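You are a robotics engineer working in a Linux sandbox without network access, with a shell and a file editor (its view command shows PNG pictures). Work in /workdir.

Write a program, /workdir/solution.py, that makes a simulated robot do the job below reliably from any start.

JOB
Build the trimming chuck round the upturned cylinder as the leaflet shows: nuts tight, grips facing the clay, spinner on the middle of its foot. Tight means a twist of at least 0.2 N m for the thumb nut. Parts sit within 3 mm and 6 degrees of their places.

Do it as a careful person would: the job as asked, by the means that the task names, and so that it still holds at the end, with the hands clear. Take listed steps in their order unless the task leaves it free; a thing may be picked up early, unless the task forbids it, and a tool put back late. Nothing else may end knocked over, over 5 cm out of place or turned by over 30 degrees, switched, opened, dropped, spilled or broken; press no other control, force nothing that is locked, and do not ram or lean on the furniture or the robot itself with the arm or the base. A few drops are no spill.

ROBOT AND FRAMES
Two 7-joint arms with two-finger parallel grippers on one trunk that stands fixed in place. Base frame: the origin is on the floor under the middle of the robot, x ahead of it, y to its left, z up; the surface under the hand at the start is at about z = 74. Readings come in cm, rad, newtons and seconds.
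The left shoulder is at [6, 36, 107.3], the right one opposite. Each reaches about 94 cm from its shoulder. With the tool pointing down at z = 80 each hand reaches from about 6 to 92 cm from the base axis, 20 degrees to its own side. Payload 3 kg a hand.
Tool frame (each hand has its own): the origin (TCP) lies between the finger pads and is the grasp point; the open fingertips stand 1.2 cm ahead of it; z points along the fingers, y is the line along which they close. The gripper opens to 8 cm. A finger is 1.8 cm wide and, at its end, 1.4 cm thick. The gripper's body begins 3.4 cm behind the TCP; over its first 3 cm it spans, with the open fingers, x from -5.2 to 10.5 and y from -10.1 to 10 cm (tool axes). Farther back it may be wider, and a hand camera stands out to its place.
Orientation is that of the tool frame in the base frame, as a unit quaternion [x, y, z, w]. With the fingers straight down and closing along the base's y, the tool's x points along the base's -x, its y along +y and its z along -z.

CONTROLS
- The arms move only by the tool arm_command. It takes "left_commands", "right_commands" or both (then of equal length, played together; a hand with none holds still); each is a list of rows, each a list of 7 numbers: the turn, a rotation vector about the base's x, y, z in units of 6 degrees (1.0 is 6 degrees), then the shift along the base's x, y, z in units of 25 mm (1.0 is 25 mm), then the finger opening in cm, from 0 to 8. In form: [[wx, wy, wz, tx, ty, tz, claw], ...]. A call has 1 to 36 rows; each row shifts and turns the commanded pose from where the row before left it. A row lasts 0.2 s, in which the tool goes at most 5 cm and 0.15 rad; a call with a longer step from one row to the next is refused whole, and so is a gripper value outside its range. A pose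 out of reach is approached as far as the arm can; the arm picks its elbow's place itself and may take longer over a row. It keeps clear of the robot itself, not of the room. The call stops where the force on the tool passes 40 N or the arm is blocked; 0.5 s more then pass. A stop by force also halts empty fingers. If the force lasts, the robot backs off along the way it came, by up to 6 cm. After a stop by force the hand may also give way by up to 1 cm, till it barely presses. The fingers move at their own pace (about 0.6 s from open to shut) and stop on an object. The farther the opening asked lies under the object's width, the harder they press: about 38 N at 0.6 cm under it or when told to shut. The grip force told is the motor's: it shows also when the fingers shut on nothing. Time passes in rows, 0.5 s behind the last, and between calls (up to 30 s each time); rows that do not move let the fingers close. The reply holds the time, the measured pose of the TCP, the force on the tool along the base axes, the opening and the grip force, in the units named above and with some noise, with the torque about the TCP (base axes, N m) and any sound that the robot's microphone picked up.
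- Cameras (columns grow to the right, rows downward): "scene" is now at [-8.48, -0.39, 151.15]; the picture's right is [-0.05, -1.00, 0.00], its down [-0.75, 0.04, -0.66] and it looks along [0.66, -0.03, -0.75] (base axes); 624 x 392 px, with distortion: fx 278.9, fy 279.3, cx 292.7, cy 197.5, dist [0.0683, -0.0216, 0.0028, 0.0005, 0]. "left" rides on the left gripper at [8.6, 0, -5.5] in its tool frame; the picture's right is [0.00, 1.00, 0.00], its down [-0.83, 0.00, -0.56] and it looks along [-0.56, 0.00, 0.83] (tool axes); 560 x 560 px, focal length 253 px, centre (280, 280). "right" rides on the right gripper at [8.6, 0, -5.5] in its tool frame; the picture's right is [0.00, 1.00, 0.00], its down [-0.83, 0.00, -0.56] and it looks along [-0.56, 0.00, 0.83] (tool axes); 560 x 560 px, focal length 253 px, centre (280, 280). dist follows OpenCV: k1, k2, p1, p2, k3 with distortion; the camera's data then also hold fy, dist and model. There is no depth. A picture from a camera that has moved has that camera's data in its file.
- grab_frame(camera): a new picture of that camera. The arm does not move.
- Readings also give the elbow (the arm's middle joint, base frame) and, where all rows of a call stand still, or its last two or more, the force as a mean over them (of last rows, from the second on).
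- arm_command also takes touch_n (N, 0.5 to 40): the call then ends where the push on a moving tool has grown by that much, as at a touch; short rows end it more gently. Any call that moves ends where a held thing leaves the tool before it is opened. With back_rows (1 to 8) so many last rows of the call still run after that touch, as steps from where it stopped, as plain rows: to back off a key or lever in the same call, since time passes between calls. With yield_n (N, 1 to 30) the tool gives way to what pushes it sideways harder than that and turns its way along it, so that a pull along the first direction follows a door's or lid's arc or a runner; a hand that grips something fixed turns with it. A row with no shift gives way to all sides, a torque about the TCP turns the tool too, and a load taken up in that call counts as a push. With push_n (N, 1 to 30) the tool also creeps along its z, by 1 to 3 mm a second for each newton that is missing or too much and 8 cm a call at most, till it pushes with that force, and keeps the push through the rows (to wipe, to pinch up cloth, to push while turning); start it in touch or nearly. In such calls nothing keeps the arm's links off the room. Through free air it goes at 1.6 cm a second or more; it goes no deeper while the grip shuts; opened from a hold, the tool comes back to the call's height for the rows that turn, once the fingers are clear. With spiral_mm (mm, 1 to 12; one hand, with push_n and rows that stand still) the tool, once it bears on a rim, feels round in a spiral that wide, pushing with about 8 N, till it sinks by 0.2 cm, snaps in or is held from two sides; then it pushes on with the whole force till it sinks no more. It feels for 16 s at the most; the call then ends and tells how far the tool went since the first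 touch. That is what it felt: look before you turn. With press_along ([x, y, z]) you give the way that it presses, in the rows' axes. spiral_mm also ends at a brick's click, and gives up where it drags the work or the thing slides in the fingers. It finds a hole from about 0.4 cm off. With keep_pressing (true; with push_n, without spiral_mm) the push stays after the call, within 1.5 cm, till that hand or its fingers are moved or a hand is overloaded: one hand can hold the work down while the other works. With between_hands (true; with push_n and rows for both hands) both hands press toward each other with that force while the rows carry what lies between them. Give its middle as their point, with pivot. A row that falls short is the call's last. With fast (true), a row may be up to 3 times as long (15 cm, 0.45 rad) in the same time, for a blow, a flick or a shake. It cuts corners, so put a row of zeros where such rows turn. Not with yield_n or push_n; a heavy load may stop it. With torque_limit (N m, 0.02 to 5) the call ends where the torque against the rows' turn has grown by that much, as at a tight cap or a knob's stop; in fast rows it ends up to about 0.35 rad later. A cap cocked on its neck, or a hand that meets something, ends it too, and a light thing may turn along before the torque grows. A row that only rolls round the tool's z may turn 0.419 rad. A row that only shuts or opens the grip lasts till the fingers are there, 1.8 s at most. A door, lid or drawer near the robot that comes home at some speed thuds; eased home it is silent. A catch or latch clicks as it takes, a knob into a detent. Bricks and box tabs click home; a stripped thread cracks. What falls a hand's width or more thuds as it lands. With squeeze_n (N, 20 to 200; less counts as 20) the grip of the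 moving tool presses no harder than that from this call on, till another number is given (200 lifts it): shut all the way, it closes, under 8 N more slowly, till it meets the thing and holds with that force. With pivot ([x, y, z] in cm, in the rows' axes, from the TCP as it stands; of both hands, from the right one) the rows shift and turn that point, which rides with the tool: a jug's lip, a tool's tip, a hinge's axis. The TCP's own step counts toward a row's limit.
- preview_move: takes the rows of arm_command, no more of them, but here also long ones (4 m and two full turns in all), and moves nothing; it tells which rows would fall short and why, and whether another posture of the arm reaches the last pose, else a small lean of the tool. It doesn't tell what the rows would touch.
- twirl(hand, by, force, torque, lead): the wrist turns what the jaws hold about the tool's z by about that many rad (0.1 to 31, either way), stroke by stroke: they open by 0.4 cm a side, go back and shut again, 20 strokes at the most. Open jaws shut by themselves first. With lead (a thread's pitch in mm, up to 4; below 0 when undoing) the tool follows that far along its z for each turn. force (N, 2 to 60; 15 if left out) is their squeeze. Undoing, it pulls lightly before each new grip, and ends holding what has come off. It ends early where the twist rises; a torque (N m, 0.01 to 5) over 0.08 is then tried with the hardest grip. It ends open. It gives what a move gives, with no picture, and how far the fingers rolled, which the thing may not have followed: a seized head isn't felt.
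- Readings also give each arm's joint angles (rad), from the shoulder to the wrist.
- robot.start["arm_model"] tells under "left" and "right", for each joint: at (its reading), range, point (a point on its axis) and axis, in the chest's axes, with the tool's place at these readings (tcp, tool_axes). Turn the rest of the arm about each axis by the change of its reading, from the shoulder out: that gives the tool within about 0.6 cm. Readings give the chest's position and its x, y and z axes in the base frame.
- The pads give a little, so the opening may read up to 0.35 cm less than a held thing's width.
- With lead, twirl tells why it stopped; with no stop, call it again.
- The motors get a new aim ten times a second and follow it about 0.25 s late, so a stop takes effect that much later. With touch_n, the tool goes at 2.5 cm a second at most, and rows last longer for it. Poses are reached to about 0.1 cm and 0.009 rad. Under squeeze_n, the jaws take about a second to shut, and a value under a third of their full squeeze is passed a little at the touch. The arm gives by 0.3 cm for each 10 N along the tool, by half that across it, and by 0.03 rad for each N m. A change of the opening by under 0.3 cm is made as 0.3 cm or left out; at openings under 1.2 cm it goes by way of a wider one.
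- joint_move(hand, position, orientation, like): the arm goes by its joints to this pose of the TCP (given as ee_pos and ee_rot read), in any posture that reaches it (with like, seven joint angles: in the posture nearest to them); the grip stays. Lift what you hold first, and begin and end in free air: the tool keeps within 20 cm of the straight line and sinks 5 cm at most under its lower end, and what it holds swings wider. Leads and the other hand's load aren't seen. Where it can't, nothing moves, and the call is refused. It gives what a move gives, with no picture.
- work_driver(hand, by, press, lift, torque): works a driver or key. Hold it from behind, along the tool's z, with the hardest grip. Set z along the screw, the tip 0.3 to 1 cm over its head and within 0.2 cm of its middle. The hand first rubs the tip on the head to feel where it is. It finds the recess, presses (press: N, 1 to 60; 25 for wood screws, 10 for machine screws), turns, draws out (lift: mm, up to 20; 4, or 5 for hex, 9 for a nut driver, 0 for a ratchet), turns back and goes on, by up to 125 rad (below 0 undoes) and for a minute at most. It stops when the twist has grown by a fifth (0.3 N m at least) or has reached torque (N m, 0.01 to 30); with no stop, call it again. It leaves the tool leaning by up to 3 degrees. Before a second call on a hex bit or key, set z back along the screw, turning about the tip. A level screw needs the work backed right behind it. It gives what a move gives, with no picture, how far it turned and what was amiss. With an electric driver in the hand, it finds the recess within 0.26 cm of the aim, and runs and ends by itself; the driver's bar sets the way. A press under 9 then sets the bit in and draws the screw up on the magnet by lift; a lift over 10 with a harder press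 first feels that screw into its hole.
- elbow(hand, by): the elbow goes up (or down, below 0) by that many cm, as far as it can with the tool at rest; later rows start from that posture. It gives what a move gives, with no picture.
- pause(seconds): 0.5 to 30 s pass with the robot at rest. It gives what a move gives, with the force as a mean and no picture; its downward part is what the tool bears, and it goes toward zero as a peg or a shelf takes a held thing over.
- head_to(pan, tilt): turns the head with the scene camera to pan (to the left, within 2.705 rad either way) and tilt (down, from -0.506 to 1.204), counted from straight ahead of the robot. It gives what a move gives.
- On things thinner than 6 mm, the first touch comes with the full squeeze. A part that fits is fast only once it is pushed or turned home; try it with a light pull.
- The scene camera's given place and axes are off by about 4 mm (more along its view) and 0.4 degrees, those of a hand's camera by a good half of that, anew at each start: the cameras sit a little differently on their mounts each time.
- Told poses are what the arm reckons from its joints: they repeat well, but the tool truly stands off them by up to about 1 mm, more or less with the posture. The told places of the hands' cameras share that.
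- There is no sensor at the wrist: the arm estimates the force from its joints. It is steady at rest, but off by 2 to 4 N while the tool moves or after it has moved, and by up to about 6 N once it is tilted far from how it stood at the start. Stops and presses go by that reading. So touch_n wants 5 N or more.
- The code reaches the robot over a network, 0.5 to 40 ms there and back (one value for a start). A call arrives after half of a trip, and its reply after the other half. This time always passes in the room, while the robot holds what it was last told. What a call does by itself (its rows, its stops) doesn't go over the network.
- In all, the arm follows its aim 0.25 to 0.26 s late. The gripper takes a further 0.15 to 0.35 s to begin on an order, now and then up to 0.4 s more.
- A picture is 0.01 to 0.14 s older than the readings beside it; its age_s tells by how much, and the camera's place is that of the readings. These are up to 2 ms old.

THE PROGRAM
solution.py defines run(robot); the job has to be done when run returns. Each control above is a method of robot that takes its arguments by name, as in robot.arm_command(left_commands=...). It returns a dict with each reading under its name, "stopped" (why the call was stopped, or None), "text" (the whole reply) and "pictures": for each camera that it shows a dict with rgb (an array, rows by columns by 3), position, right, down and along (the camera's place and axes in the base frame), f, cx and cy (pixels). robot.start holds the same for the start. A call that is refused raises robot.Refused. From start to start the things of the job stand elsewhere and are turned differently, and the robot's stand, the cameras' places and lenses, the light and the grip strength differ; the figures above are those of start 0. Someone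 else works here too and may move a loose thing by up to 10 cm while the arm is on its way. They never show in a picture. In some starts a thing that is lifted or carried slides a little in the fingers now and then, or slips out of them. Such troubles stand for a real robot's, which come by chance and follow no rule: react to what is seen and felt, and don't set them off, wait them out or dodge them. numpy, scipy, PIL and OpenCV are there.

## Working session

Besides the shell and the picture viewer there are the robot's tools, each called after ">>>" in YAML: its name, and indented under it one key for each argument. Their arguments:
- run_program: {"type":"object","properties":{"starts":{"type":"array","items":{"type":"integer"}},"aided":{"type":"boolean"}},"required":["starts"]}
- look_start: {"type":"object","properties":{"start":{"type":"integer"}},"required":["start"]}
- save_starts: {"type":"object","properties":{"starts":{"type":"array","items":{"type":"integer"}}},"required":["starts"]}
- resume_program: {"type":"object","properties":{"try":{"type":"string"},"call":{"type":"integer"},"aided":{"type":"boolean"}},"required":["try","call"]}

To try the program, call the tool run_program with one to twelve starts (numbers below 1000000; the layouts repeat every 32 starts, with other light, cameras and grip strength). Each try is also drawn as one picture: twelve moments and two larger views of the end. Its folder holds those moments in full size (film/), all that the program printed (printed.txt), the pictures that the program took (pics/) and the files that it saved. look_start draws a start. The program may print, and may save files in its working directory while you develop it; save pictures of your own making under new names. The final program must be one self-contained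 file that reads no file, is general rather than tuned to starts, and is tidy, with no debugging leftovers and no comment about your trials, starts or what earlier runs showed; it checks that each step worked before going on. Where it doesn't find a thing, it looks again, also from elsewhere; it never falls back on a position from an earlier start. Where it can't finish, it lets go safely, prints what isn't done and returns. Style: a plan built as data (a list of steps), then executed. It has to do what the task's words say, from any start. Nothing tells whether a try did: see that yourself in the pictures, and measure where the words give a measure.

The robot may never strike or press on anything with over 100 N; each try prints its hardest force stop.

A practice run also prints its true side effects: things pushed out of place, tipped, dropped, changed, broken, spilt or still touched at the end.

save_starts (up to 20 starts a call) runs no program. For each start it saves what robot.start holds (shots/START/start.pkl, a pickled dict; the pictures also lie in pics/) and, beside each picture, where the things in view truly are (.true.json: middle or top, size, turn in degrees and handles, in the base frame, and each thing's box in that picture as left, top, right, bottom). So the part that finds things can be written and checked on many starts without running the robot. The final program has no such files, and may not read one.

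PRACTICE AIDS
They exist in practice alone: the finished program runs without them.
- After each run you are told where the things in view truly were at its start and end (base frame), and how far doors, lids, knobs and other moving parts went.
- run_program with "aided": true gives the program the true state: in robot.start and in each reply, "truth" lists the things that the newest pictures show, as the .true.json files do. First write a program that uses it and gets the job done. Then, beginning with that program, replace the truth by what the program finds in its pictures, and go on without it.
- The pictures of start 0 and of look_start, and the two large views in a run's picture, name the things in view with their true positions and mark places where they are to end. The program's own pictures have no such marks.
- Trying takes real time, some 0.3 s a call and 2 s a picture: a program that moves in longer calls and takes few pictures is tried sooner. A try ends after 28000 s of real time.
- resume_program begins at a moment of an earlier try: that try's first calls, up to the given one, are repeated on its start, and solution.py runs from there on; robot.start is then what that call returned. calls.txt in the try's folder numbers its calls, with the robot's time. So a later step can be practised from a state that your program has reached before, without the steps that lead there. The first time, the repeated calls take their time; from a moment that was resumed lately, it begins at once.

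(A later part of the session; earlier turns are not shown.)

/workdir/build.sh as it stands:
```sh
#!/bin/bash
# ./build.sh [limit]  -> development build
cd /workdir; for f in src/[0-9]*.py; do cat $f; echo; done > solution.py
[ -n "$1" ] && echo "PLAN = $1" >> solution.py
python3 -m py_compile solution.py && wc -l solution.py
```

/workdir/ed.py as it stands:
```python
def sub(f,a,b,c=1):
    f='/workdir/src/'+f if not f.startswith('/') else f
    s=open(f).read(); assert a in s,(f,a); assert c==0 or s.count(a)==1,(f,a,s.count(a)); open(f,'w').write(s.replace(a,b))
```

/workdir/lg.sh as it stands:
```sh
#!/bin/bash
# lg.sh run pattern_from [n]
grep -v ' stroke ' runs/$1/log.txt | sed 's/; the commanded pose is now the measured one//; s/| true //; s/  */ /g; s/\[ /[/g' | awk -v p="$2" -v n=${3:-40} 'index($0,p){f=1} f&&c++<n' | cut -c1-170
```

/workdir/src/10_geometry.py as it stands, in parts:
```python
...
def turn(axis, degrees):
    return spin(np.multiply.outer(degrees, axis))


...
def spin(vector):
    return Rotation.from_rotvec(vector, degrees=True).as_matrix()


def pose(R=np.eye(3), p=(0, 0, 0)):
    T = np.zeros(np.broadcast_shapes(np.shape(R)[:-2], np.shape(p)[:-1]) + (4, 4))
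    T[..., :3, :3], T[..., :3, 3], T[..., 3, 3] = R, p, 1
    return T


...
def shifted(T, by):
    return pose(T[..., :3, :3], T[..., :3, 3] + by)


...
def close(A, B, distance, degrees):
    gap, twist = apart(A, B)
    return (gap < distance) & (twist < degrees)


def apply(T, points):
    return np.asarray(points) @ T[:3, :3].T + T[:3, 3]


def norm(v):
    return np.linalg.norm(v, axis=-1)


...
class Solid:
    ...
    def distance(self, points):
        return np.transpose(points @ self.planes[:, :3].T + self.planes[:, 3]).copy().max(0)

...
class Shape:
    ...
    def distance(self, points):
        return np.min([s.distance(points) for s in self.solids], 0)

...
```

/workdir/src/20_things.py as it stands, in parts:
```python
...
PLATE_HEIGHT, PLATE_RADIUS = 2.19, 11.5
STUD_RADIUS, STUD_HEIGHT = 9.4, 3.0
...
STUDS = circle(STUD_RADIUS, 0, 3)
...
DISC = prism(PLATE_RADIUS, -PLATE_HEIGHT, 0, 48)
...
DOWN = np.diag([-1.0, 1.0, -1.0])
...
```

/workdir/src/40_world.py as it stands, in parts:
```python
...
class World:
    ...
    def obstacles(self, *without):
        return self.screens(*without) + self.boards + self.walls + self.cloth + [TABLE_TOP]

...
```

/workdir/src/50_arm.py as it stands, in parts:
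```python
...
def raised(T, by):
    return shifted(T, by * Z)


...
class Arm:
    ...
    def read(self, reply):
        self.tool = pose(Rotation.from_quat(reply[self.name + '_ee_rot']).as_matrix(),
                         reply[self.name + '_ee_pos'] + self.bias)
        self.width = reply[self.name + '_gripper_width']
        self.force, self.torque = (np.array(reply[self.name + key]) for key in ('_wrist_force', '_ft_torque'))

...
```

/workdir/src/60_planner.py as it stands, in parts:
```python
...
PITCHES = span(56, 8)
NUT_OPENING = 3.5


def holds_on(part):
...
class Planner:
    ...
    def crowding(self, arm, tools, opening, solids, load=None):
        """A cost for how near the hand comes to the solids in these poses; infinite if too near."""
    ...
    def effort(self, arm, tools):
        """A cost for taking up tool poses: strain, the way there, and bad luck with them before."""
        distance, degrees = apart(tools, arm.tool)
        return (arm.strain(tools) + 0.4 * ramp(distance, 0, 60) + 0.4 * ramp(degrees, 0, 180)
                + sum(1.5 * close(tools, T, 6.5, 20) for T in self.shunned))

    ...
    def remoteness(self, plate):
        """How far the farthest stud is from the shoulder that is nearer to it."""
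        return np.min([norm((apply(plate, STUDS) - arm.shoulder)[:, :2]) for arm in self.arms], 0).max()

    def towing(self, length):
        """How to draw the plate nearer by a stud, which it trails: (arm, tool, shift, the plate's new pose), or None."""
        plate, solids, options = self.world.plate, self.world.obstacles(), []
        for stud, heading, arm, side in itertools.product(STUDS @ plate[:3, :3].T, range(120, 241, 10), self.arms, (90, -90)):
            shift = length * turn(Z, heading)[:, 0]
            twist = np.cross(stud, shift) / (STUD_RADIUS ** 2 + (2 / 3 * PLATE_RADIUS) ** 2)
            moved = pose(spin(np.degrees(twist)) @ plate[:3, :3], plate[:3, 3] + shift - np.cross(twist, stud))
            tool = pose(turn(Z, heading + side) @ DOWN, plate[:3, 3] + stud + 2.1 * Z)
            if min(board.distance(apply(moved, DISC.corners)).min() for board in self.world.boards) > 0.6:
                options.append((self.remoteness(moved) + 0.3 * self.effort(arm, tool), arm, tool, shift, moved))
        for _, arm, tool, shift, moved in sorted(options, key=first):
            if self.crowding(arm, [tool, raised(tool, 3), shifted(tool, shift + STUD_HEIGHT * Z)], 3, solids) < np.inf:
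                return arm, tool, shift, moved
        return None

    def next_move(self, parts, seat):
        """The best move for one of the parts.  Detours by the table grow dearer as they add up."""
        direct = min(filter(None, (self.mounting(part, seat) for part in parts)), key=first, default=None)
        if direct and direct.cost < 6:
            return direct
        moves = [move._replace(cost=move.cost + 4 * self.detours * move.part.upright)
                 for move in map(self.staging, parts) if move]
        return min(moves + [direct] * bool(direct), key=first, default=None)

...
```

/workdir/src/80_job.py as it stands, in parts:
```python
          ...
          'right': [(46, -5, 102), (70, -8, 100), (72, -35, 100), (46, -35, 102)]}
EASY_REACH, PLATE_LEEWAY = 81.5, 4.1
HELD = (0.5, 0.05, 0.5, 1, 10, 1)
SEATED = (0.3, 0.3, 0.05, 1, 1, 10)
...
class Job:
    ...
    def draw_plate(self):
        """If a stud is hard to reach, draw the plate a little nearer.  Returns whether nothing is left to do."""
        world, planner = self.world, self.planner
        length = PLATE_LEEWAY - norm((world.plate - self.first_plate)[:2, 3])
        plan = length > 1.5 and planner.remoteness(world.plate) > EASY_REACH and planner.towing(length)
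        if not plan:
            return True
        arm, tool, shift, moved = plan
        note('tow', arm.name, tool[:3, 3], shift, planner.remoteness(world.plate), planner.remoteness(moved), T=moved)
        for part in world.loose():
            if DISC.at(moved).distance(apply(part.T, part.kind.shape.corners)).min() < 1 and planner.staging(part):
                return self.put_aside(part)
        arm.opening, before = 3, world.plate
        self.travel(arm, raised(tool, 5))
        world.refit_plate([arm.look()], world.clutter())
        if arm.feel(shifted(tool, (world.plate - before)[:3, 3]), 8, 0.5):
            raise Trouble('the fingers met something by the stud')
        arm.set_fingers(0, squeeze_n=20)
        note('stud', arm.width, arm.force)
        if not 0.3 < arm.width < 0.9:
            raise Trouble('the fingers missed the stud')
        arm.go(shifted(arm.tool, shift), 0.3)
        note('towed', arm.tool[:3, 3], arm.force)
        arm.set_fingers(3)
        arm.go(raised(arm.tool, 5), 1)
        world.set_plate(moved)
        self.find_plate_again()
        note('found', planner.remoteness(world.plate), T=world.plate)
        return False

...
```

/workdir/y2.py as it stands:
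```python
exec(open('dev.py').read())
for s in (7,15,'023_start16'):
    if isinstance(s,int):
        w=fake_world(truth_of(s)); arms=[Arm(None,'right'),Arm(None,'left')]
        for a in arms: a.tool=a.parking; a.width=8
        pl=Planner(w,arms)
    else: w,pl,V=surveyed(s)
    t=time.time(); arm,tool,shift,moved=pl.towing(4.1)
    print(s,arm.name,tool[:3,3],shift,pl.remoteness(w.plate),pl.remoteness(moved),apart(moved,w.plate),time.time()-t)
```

>>> run_program:
  starts: [16,15,7]
  aided: true

```text
start 16: the program ran to its end; ended at 186 s after 101 calls; force stops 0; side effects: none; picture: runs/024_start16/film.png
truly, at the start (base frame, cm): chuck plate middle [78.2, 3.3, 76.6], turned -93.0 degrees; chuck slider middle [78.2, 20.5, 75.8], turned -68.0 degrees; chuck rod middle [86.0, 36.0, 77.9], turned -90.0 degrees; rubber grip middle [90.4, -24.1, 75.8], turned -52.0 degrees; chuck slider middle [76.0, 29.5, 75.8], turned 0.0 degrees; chuck rod middle [86.0, 29.5, 77.9], turned -90.0 degrees; rubber grip middle [55.7, -20.6, 75.0], turned -97.0 degrees; chuck slider middle [56.4, 20.3, 74.9], turned 134.0 degrees; chuck rod middle [86.0, 23.0, 77.9], turned -90.0 degrees; rubber grip middle [70.0, -20.5, 75.9], turned -25.0 degrees; rim cushion middle [76.3, -43.3, 74.5], turned 63.0 degrees; leather-hard cylinder middle [82.9, -14.9, 79.1], turned 167.0 degrees; trimming spinner middle [76.9, -27.6, 75.6], turned -90.0 degrees; thumb nut middle [59.2, 40.1, 74.7], turned -32.0 degrees; thumb nut middle [75.8, 48.3, 74.7], turned -128.0 degrees; thumb nut middle [67.5, 19.4, 75.6], turned 8.0 degrees
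truly, at the end (base frame, cm): chuck plate middle [75.9, 5.9, 76.6], turned -83.0 degrees; chuck slider middle [40.0, 4.0, 74.9], turned -89.0 degrees; chuck rod middle [86.0, 36.0, 77.9], turned -90.0 degrees; rubber grip middle [90.4, -24.1, 75.8], turned -52.0 degrees; chuck slider middle [83.3, 6.8, 77.1], turned 7.0 degrees; chuck rod middle [86.0, 29.5, 77.9], turned -90.0 degrees; rubber grip middle [55.7, -20.6, 75.0], turned -97.0 degrees; chuck slider middle [56.4, 20.3, 74.9], turned 134.0 degrees; chuck rod middle [86.0, 23.0, 77.9], turned -90.0 degrees; rubber grip middle [70.0, -20.5, 75.9], turned -25.0 degrees; rim cushion middle [76.3, -43.3, 74.5], turned 63.0 degrees; leather-hard cylinder middle [82.9, -14.9, 79.1], turned 167.0 degrees; trimming spinner middle [76.9, -27.6, 75.6], turned -90.0 degrees; thumb nut middle [59.2, 40.1, 74.7], turned -32.0 degrees; thumb nut middle [75.8, 48.3, 74.7], turned -128.0 degrees; thumb nut middle [67.5, 19.4, 75.6], turned 8.0 degrees
t 186 calls 101 pics 28 real 254 cpu 28 elbow -37.6

start 15: the program ran to its end; ended at 148 s after 82 calls; force stops 0; side effects: none; picture: runs/024_start15/film.png
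truly, at the start (base frame, cm): chuck plate middle [73.0, 1.3, 76.6], turned -92.0 degrees; chuck slider middle [93.5, 39.5, 74.9], turned -103.0 degrees; chuck rod middle [81.0, 36.0, 77.9], turned -90.0 degrees; rubber grip middle [53.2, -34.5, 75.0], turned -149.0 degrees; chuck slider middle [71.0, 29.5, 75.8], turned 0.0 degrees; chuck rod middle [81.0, 29.5, 77.9], turned -90.0 degrees; rubber grip middle [89.3, -23.6, 75.0], turned 147.0 degrees; chuck slider middle [72.5, 45.1, 74.9], turned 20.0 degrees; chuck rod middle [81.0, 23.0, 77.9], turned -90.0 degrees; rubber grip middle [77.1, -25.6, 75.9], turned 41.0 degrees; rim cushion middle [45.5, -25.0, 74.5], turned -70.0 degrees; leather-hard cylinder middle [76.6, -41.3, 76.7], turned -175.0 degrees; trimming spinner middle [71.5, -28.5, 75.6], turned -90.0 degrees; thumb nut middle [51.5, 30.9, 74.7], turned -97.0 degrees; thumb nut middle [58.1, 48.4, 74.7], turned 10.0 degrees; thumb nut middle [67.5, 38.4, 75.6], turned 91.0 degrees
truly, at the end (base frame, cm): chuck plate middle [70.6, 3.8, 76.6], turned -83.0 degrees; chuck slider middle [93.5, 39.5, 74.9], turned -103.0 degrees; chuck rod middle [81.0, 36.0, 77.9], turned -90.0 degrees; rubber grip middle [53.2, -34.5, 75.0], turned -149.0 degrees; chuck slider middle [78.0, 4.8, 77.1], turned 8.0 degrees; chuck rod middle [81.0, 29.5, 77.9], turned -90.0 degrees; rubber grip middle [89.3, -23.6, 75.0], turned 147.0 degrees; chuck slider middle [72.5, 45.1, 74.9], turned 20.0 degrees; chuck rod middle [81.0, 23.0, 77.9], turned -90.0 degrees; rubber grip middle [77.1, -25.6, 75.9], turned 41.0 degrees; rim cushion middle [45.5, -25.0, 74.5], turned -70.0 degrees; leather-hard cylinder middle [76.6, -41.3, 76.7], turned -175.0 degrees; trimming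 spinner middle [71.5, -28.5, 75.6], turned -90.0 degrees; thumb nut middle [51.5, 30.9, 74.7], turned -97.0 degrees; thumb nut middle [58.1, 48.4, 74.7], turned 10.0 degrees; thumb nut middle [67.5, 38.4, 75.6], turned 91.0 degrees
t 148 calls 82 pics 25 real 204 cpu 20 elbow -37.72

start 7: the program ran to its end; ended at 150 s after 82 calls; force stops 0; side effects: none; picture: runs/024_start7/film.png
truly, at the start (base frame, cm): chuck plate middle [72.3, 4.1, 76.6], turned -94.0 degrees; chuck slider middle [53.2, 18.3, 74.9], turned 25.0 degrees; chuck rod middle [81.0, 36.0, 77.9], turned -90.0 degrees; rubber grip middle [79.8, -33.3, 75.9], turned -84.0 degrees; chuck slider middle [71.0, 29.5, 75.8], turned 0.0 degrees; chuck rod middle [81.0, 29.5, 77.9], turned -90.0 degrees; rubber grip middle [72.9, -11.1, 75.0], turned 2.0 degrees; chuck slider middle [72.1, 44.6, 74.9], turned 148.0 degrees; chuck rod middle [81.0, 23.0, 77.9], turned -90.0 degrees; rubber grip middle [79.5, -10.8, 75.2], turned -1.0 degrees; rim cushion middle [64.5, -16.5, 75.4], turned 158.0 degrees; leather-hard cylinder middle [53.2, -35.4, 78.2], turned -148.0 degrees; trimming spinner middle [71.5, -28.5, 75.6], turned -90.0 degrees; thumb nut middle [64.0, 21.7, 75.6], turned -109.0 degrees; thumb nut middle [92.6, 42.3, 74.7], turned 99.0 degrees; thumb nut middle [54.8, 43.2, 74.7], turned 68.0 degrees
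truly, at the end (base frame, cm): chuck plate middle [68.1, 6.1, 76.6], turned -70.0 degrees; chuck slider middle [53.2, 18.3, 74.9], turned 25.0 degrees; chuck rod middle [81.0, 36.0, 77.9], turned -90.0 degrees; rubber grip middle [79.8, -33.3, 75.9], turned -84.0 degrees; chuck slider middle [75.1, 8.6, 77.1], turned 20.0 degrees; chuck rod middle [81.0, 29.5, 77.9], turned -90.0 degrees; rubber grip middle [72.9, -11.1, 75.0], turned 2.0 degrees; chuck slider middle [72.1, 44.6, 74.9], turned 148.0 degrees; chuck rod middle [81.0, 23.0, 77.9], turned -90.0 degrees; rubber grip middle [79.5, -10.8, 75.2], turned -1.0 degrees; rim cushion middle [64.5, -16.5, 75.4], turned 158.0 degrees; leather-hard cylinder middle [53.2, -35.4, 78.2], turned -148.0 degrees; trimming spinner middle [71.5, -28.5, 75.6], turned -90.0 degrees; thumb nut middle [64.0, 21.7, 75.6], turned -109.0 degrees; thumb nut middle [92.6, 42.3, 74.7], turned 99.0 degrees; thumb nut middle [54.8, 43.2, 74.7], turned 68.0 degrees
t 150 calls 82 pics 25 real 213 cpu 21 elbow -37.01
```

```bash
cd /workdir && for s in 16 15 7; do ./lg.sh 024_start$s '===== have' 14; done; ./lg.sh 024_start16 '===== mount a sl' 30
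```

```text
[67s c38 p16] ===== have the plate within reach () 
[67s c38 p16] tow left [74.03 11.69 78.35] [-3.9 2.25 0. ] 88.13 84.13 plate err [-2.54 2.9 -0.43] yaw 6/-93.0 tilt 0/0
[89s c40 p17] follow slider 0.98 0.23 1.47 slider err [0.02 -0.08 0.07] yaw -69/-68.0 tilt 0/0
[89s c40 p17] move slider left False 5.5 lean 0 False open 8.0 
[91s c42 p18] follow slider 0.9 0.06 0.11 slider err [-0. -0.02 0.06] yaw -69/-68.0 tilt 0/0
[101s c49 p18] gripped 6.77 [1.9 -0.3 -1.5] 
[101s c50 p19] record 0.68 -0.02 [0.01 0.02 0.07] [-0.37 0.65 0.11] slider err [-0.02 0.02 0.06] yaw -69/-68.0 tilt 0/0
[102s c51 p19] set down 0 [40. 3.98 75.59] 
[116s c57 p19] tow left [74.03 11.69 78.35] [-3.9 2.25 0. ] 88.13 84.13 plate err [-2.54 2.9 -0.43] yaw 6/-93.0 tilt 0/0
[120s c59 p20] plate 0.98 0.16 0.49 
[126s c61 p20] stud 0.56 [2. -1.7 -0.5] 
[130s c62 p20] towed [70.25 13.43 78.3 ] [10.8 -9.9 -2.3] 
[139s c68 p22] found 84.46 plate err [-0.01 -0.06 -0.45] yaw 6/-83.0 tilt 0/0
[139s c68 p22] ===== mount a slider 0 
[67s c38 p16] ===== have the plate within reach () 
[67s c38 p16] tow left [68.62 9.58 78.47] [-3.9 2.25 0. ] 84.07 79.87 plate err [-2.62 2.88 -0.33] yaw 7/-92.0 tilt 1/0
[82s c40 p17] plate 1.28 0.15 1.0 
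[87s c42 p17] stud 0.55 [0.2 0.5 0.4] 
[91s c43 p17] towed [64.95 11.39 78.48] [9.8 -9.8 -0.9] 
[100s c49 p19] found 80.16 plate err [0.03 -0.02 -0.45] yaw 8/-83.0 tilt 0/0
[100s c49 p19] ===== mount a slider 0 
[103s c51 p20] follow slider 0.93 0.05 0.08 slider err [-0.02 -0. 0.07] yaw -0/0.0 tilt 0/0
[103s c51 p20] move slider left True 1.4 lean 0 0 open 4.4 
[107s c53 p21] follow slider 0.86 0.04 0.1 slider err [-0.05 -0.02 0.04] yaw -0/0.0 tilt 0/0
[117s c60 p21] gripped 2.54 [1.3 0.4 -1. ] 
[117s c61 p22] record 0.81 0.25 [-0.06 -0.04 0.04] [0.14 0.66 0.08] slider err [-0.05 0.01 0.04] yaw -0/0.0 tilt 0/0
[122s c64 p23] load [0.78 0.78 0.81] [0. 0. 0.] [-0. 0. -0.] slider err [-0.05 -0.1 0.02] yaw 7/8.0 tilt 0/0
[122s c64 p23] plate 1.13 0.09 0.79 
[64s c38 p16] ===== have the plate within reach () 
[64s c38 p16] tow left [68.15 12.52 78.21] [-7.5 0. 0. ] 82.38 76.08 plate err [-3.87 1.77 -0.51] yaw 21/-94.0 tilt 0/0
[85s c40 p17] plate 1.37 0.05 0.46 
[90s c42 p17] stud 0.55 [2.3 -2.1 1.6] 
[96s c43 p17] towed [60.91 12.42 78.22] [10.6 -5.8 0.9] 
[105s c49 p19] found 75.75 plate err [0.01 0.01 -0.47] yaw 20/-70.0 tilt 0/0
[105s c49 p19] ===== mount a slider 0 
[108s c51 p20] follow slider 0.95 0.2 0.27 slider err [-0.1 0.04 0.05] yaw -0/0.0 tilt 0/0
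[108s c51 p20] move slider left True 1.0 lean 0 0 open 4.4 
[110s c53 p21] follow slider 0.76 0.06 0.2 slider err [-0.15 0.02 0.03] yaw 0/0.0 tilt 0/0
[119s c60 p21] gripped 2.57 [1.5 0.5 -0.9] 
[119s c61 p22] record 0.8 0.04 [-0.07 0.03 0.12] [-0.03 0.11 0.52] slider err [-0.15 0. 0.03] yaw -0/-1.0 tilt 0/0
[124s c64 p23] load [0.78 0.8 0.8 ] [-0. 0. 0.] [-0. 0. 0.] slider err [-0.16 -0.05 0.01] yaw 20/20.0 tilt 0/0
[124s c64 p23] plate 0.92 0.09 0.73 
[139s c68 p22] ===== mount a slider 0 
[142s c70 p23] follow slider 0.84 0.2 0.31 slider err [-0.05 0.06 0.07] yaw -1/0.0 tilt 0/0
[142s c70 p23] move slider left True 2.5 lean 8 8 open 4.4 
[145s c72 p24] follow slider 0.75 0.04 0.14 slider err [-0.06 0.04 0.04] yaw -0/0.0 tilt 0/0
[154s c79 p24] gripped 2.52 [0.7 -0.9 -1.5] 
[154s c80 p25] record 0.92 0.41 [-0.09 -0.03 0.11] [0.24 0.32 0.71] slider err [-0.06 0.01 0.04] yaw -1/-1.0 tilt 0/0
[160s c83 p26] load [0.87 0.87 0.93] [-0. 0. 0.] [0. 0. 0.] slider err [-0.1 -0.03 0.04] yaw 6/6.0 tilt 0/0
[160s c83 p26] plate 1.18 0.09 0.8 
[165s c87 p26] touch 2.86 [0.6 -0.8 -1.6] [-0.02 -0.02] 
[166s c89 p27] load [0.31 0.41 0.94] [0.07 0.01 0.11] [-0.23 2.4 -0.11] slider err [-0.06 -0.01 -0.02] yaw 7/6.0 tilt 3/3
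[166s c89 p27] plate 1.18 0.02 0.08 
[171s c93 p27] touch 2.93 [0.2 -0.9 0.5] [0.02 -0. ] 
[175s c94 p27] STOP stopped in row 2 (left hand): it sank and bears again, or is held from two sides 
[176s c95 p27] spiral 0.1 [0.1 -1. -0.6] [-0.04 -0. ] 
[182s c100 p28] plate 1.13 0.02 0.04 
[182s c100 p28] home slider 0.79 [0.02 0.02 0. ] [-0.1 -0.14 -0.38] slider err [0.02 -0.01 -0.04] yaw 6/7.0 tilt 0/0
[186s c101 p28] !!! t 186 calls 101 pics 28 real 254 cpu 28 elbow -37.6 
```

```bash
cd /workdir && cat > p1.py <<'E'
from ed import sub
import re
s=open('src/60_planner.py').read()
a=s.index('    def towing('); b=s.index('    def next_move(')
s=s[:a]+'''    def towing(self, origin):
        """How to draw the plate nearer by a stud, which it trails: (arm, tool, shift, the plate's new pose), or None."""
        plate, solids, options = self.world.plate, self.world.obstacles(), []
        for stud, heading, length in itertools.product(STUDS @ plate[:3, :3].T, range(120, 241, 10), np.arange(2, 7, 0.5)):
            shift = length * turn(Z, heading)[:, 0]
            twist = np.cross(stud, shift) / (STUD_RADIUS ** 2 + (2 / 3 * PLATE_RADIUS) ** 2)
            moved = pose(spin(np.degrees(twist)) @ plate[:3, :3], plate[:3, 3] + shift - np.cross(twist, stud))
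            room = min(board.distance(apply(moved, DISC.corners)).min() for board in self.world.boards)
            if close(moved, origin, *PLATE_LEEWAY) and room > 0.6 and self.remoteness(moved) < self.remoteness(plate) - 1:
                for arm, side in itertools.product(self.arms, (90, -90)):
                    tool = pose(turn(Z, heading + side) @ DOWN, plate[:3, 3] + stud + 2.1 * Z)
                    cost = max(self.remoteness(moved), EASY_REACH - 2) + 0.1 * length + 0.3 * self.effort(arm, tool)
                    options.append((cost, arm, tool, shift, moved))
        for _, arm, tool, shift, moved in sorted(options, key=first):
            if self.crowding(arm, [tool, raised(tool, 3), shifted(tool, shift + STUD_HEIGHT * Z)], 3, solids) < np.inf:
                return arm, tool, shift, moved
        return None

'''+s[b:]
s=s.replace("NUT_OPENING = 3.5\n","NUT_OPENING = 3.5\nEASY_REACH, PLATE_LEEWAY = 81.5, (3.9, 20)\n")
open('src/60_planner.py','w').write(s)
sub('80_job.py','EASY_REACH, PLATE_LEEWAY = 81.5, 4.1\n','')
sub('80_job.py','''        length = PLATE_LEEWAY - norm((world.plate - self.first_plate)[:2, 3])
        plan = length > 1.5 and planner.remoteness(world.plate) > EASY_REACH and planner.towing(length)
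''','''        plan = planner.remoteness(world.plate) > EASY_REACH and planner.towing(self.first_plate)
''')
E
python3 p1.py; sed -i 's/pl.towing(4.1)/pl.towing(w.plate)/' y2.py; python3 y2.py; ./build.sh
```

```text
7 left [68.18 12.55 78.29] [-3.45  0.61  0.  ] 82.3826321941687 79.40841619221929 (np.float64(2.3477092203957484), np.float64(10.36458654641003)) 0.15156841278076172
15 right [68.59  9.6  78.29] [-4.92  0.87  0.  ] 84.04195215118517 79.51048725419635 (np.float64(3.4573540512552623), np.float64(14.422097985308548)) 0.16681408882141113
023_start16 left [73.96 11.67 78.17] [-6.  0.  0.] 88.09089952962572 83.17167442126078 (np.float64(3.4390273992769913), np.float64(19.631077783854145)) 0.15597867965698242
1880 solution.py
```

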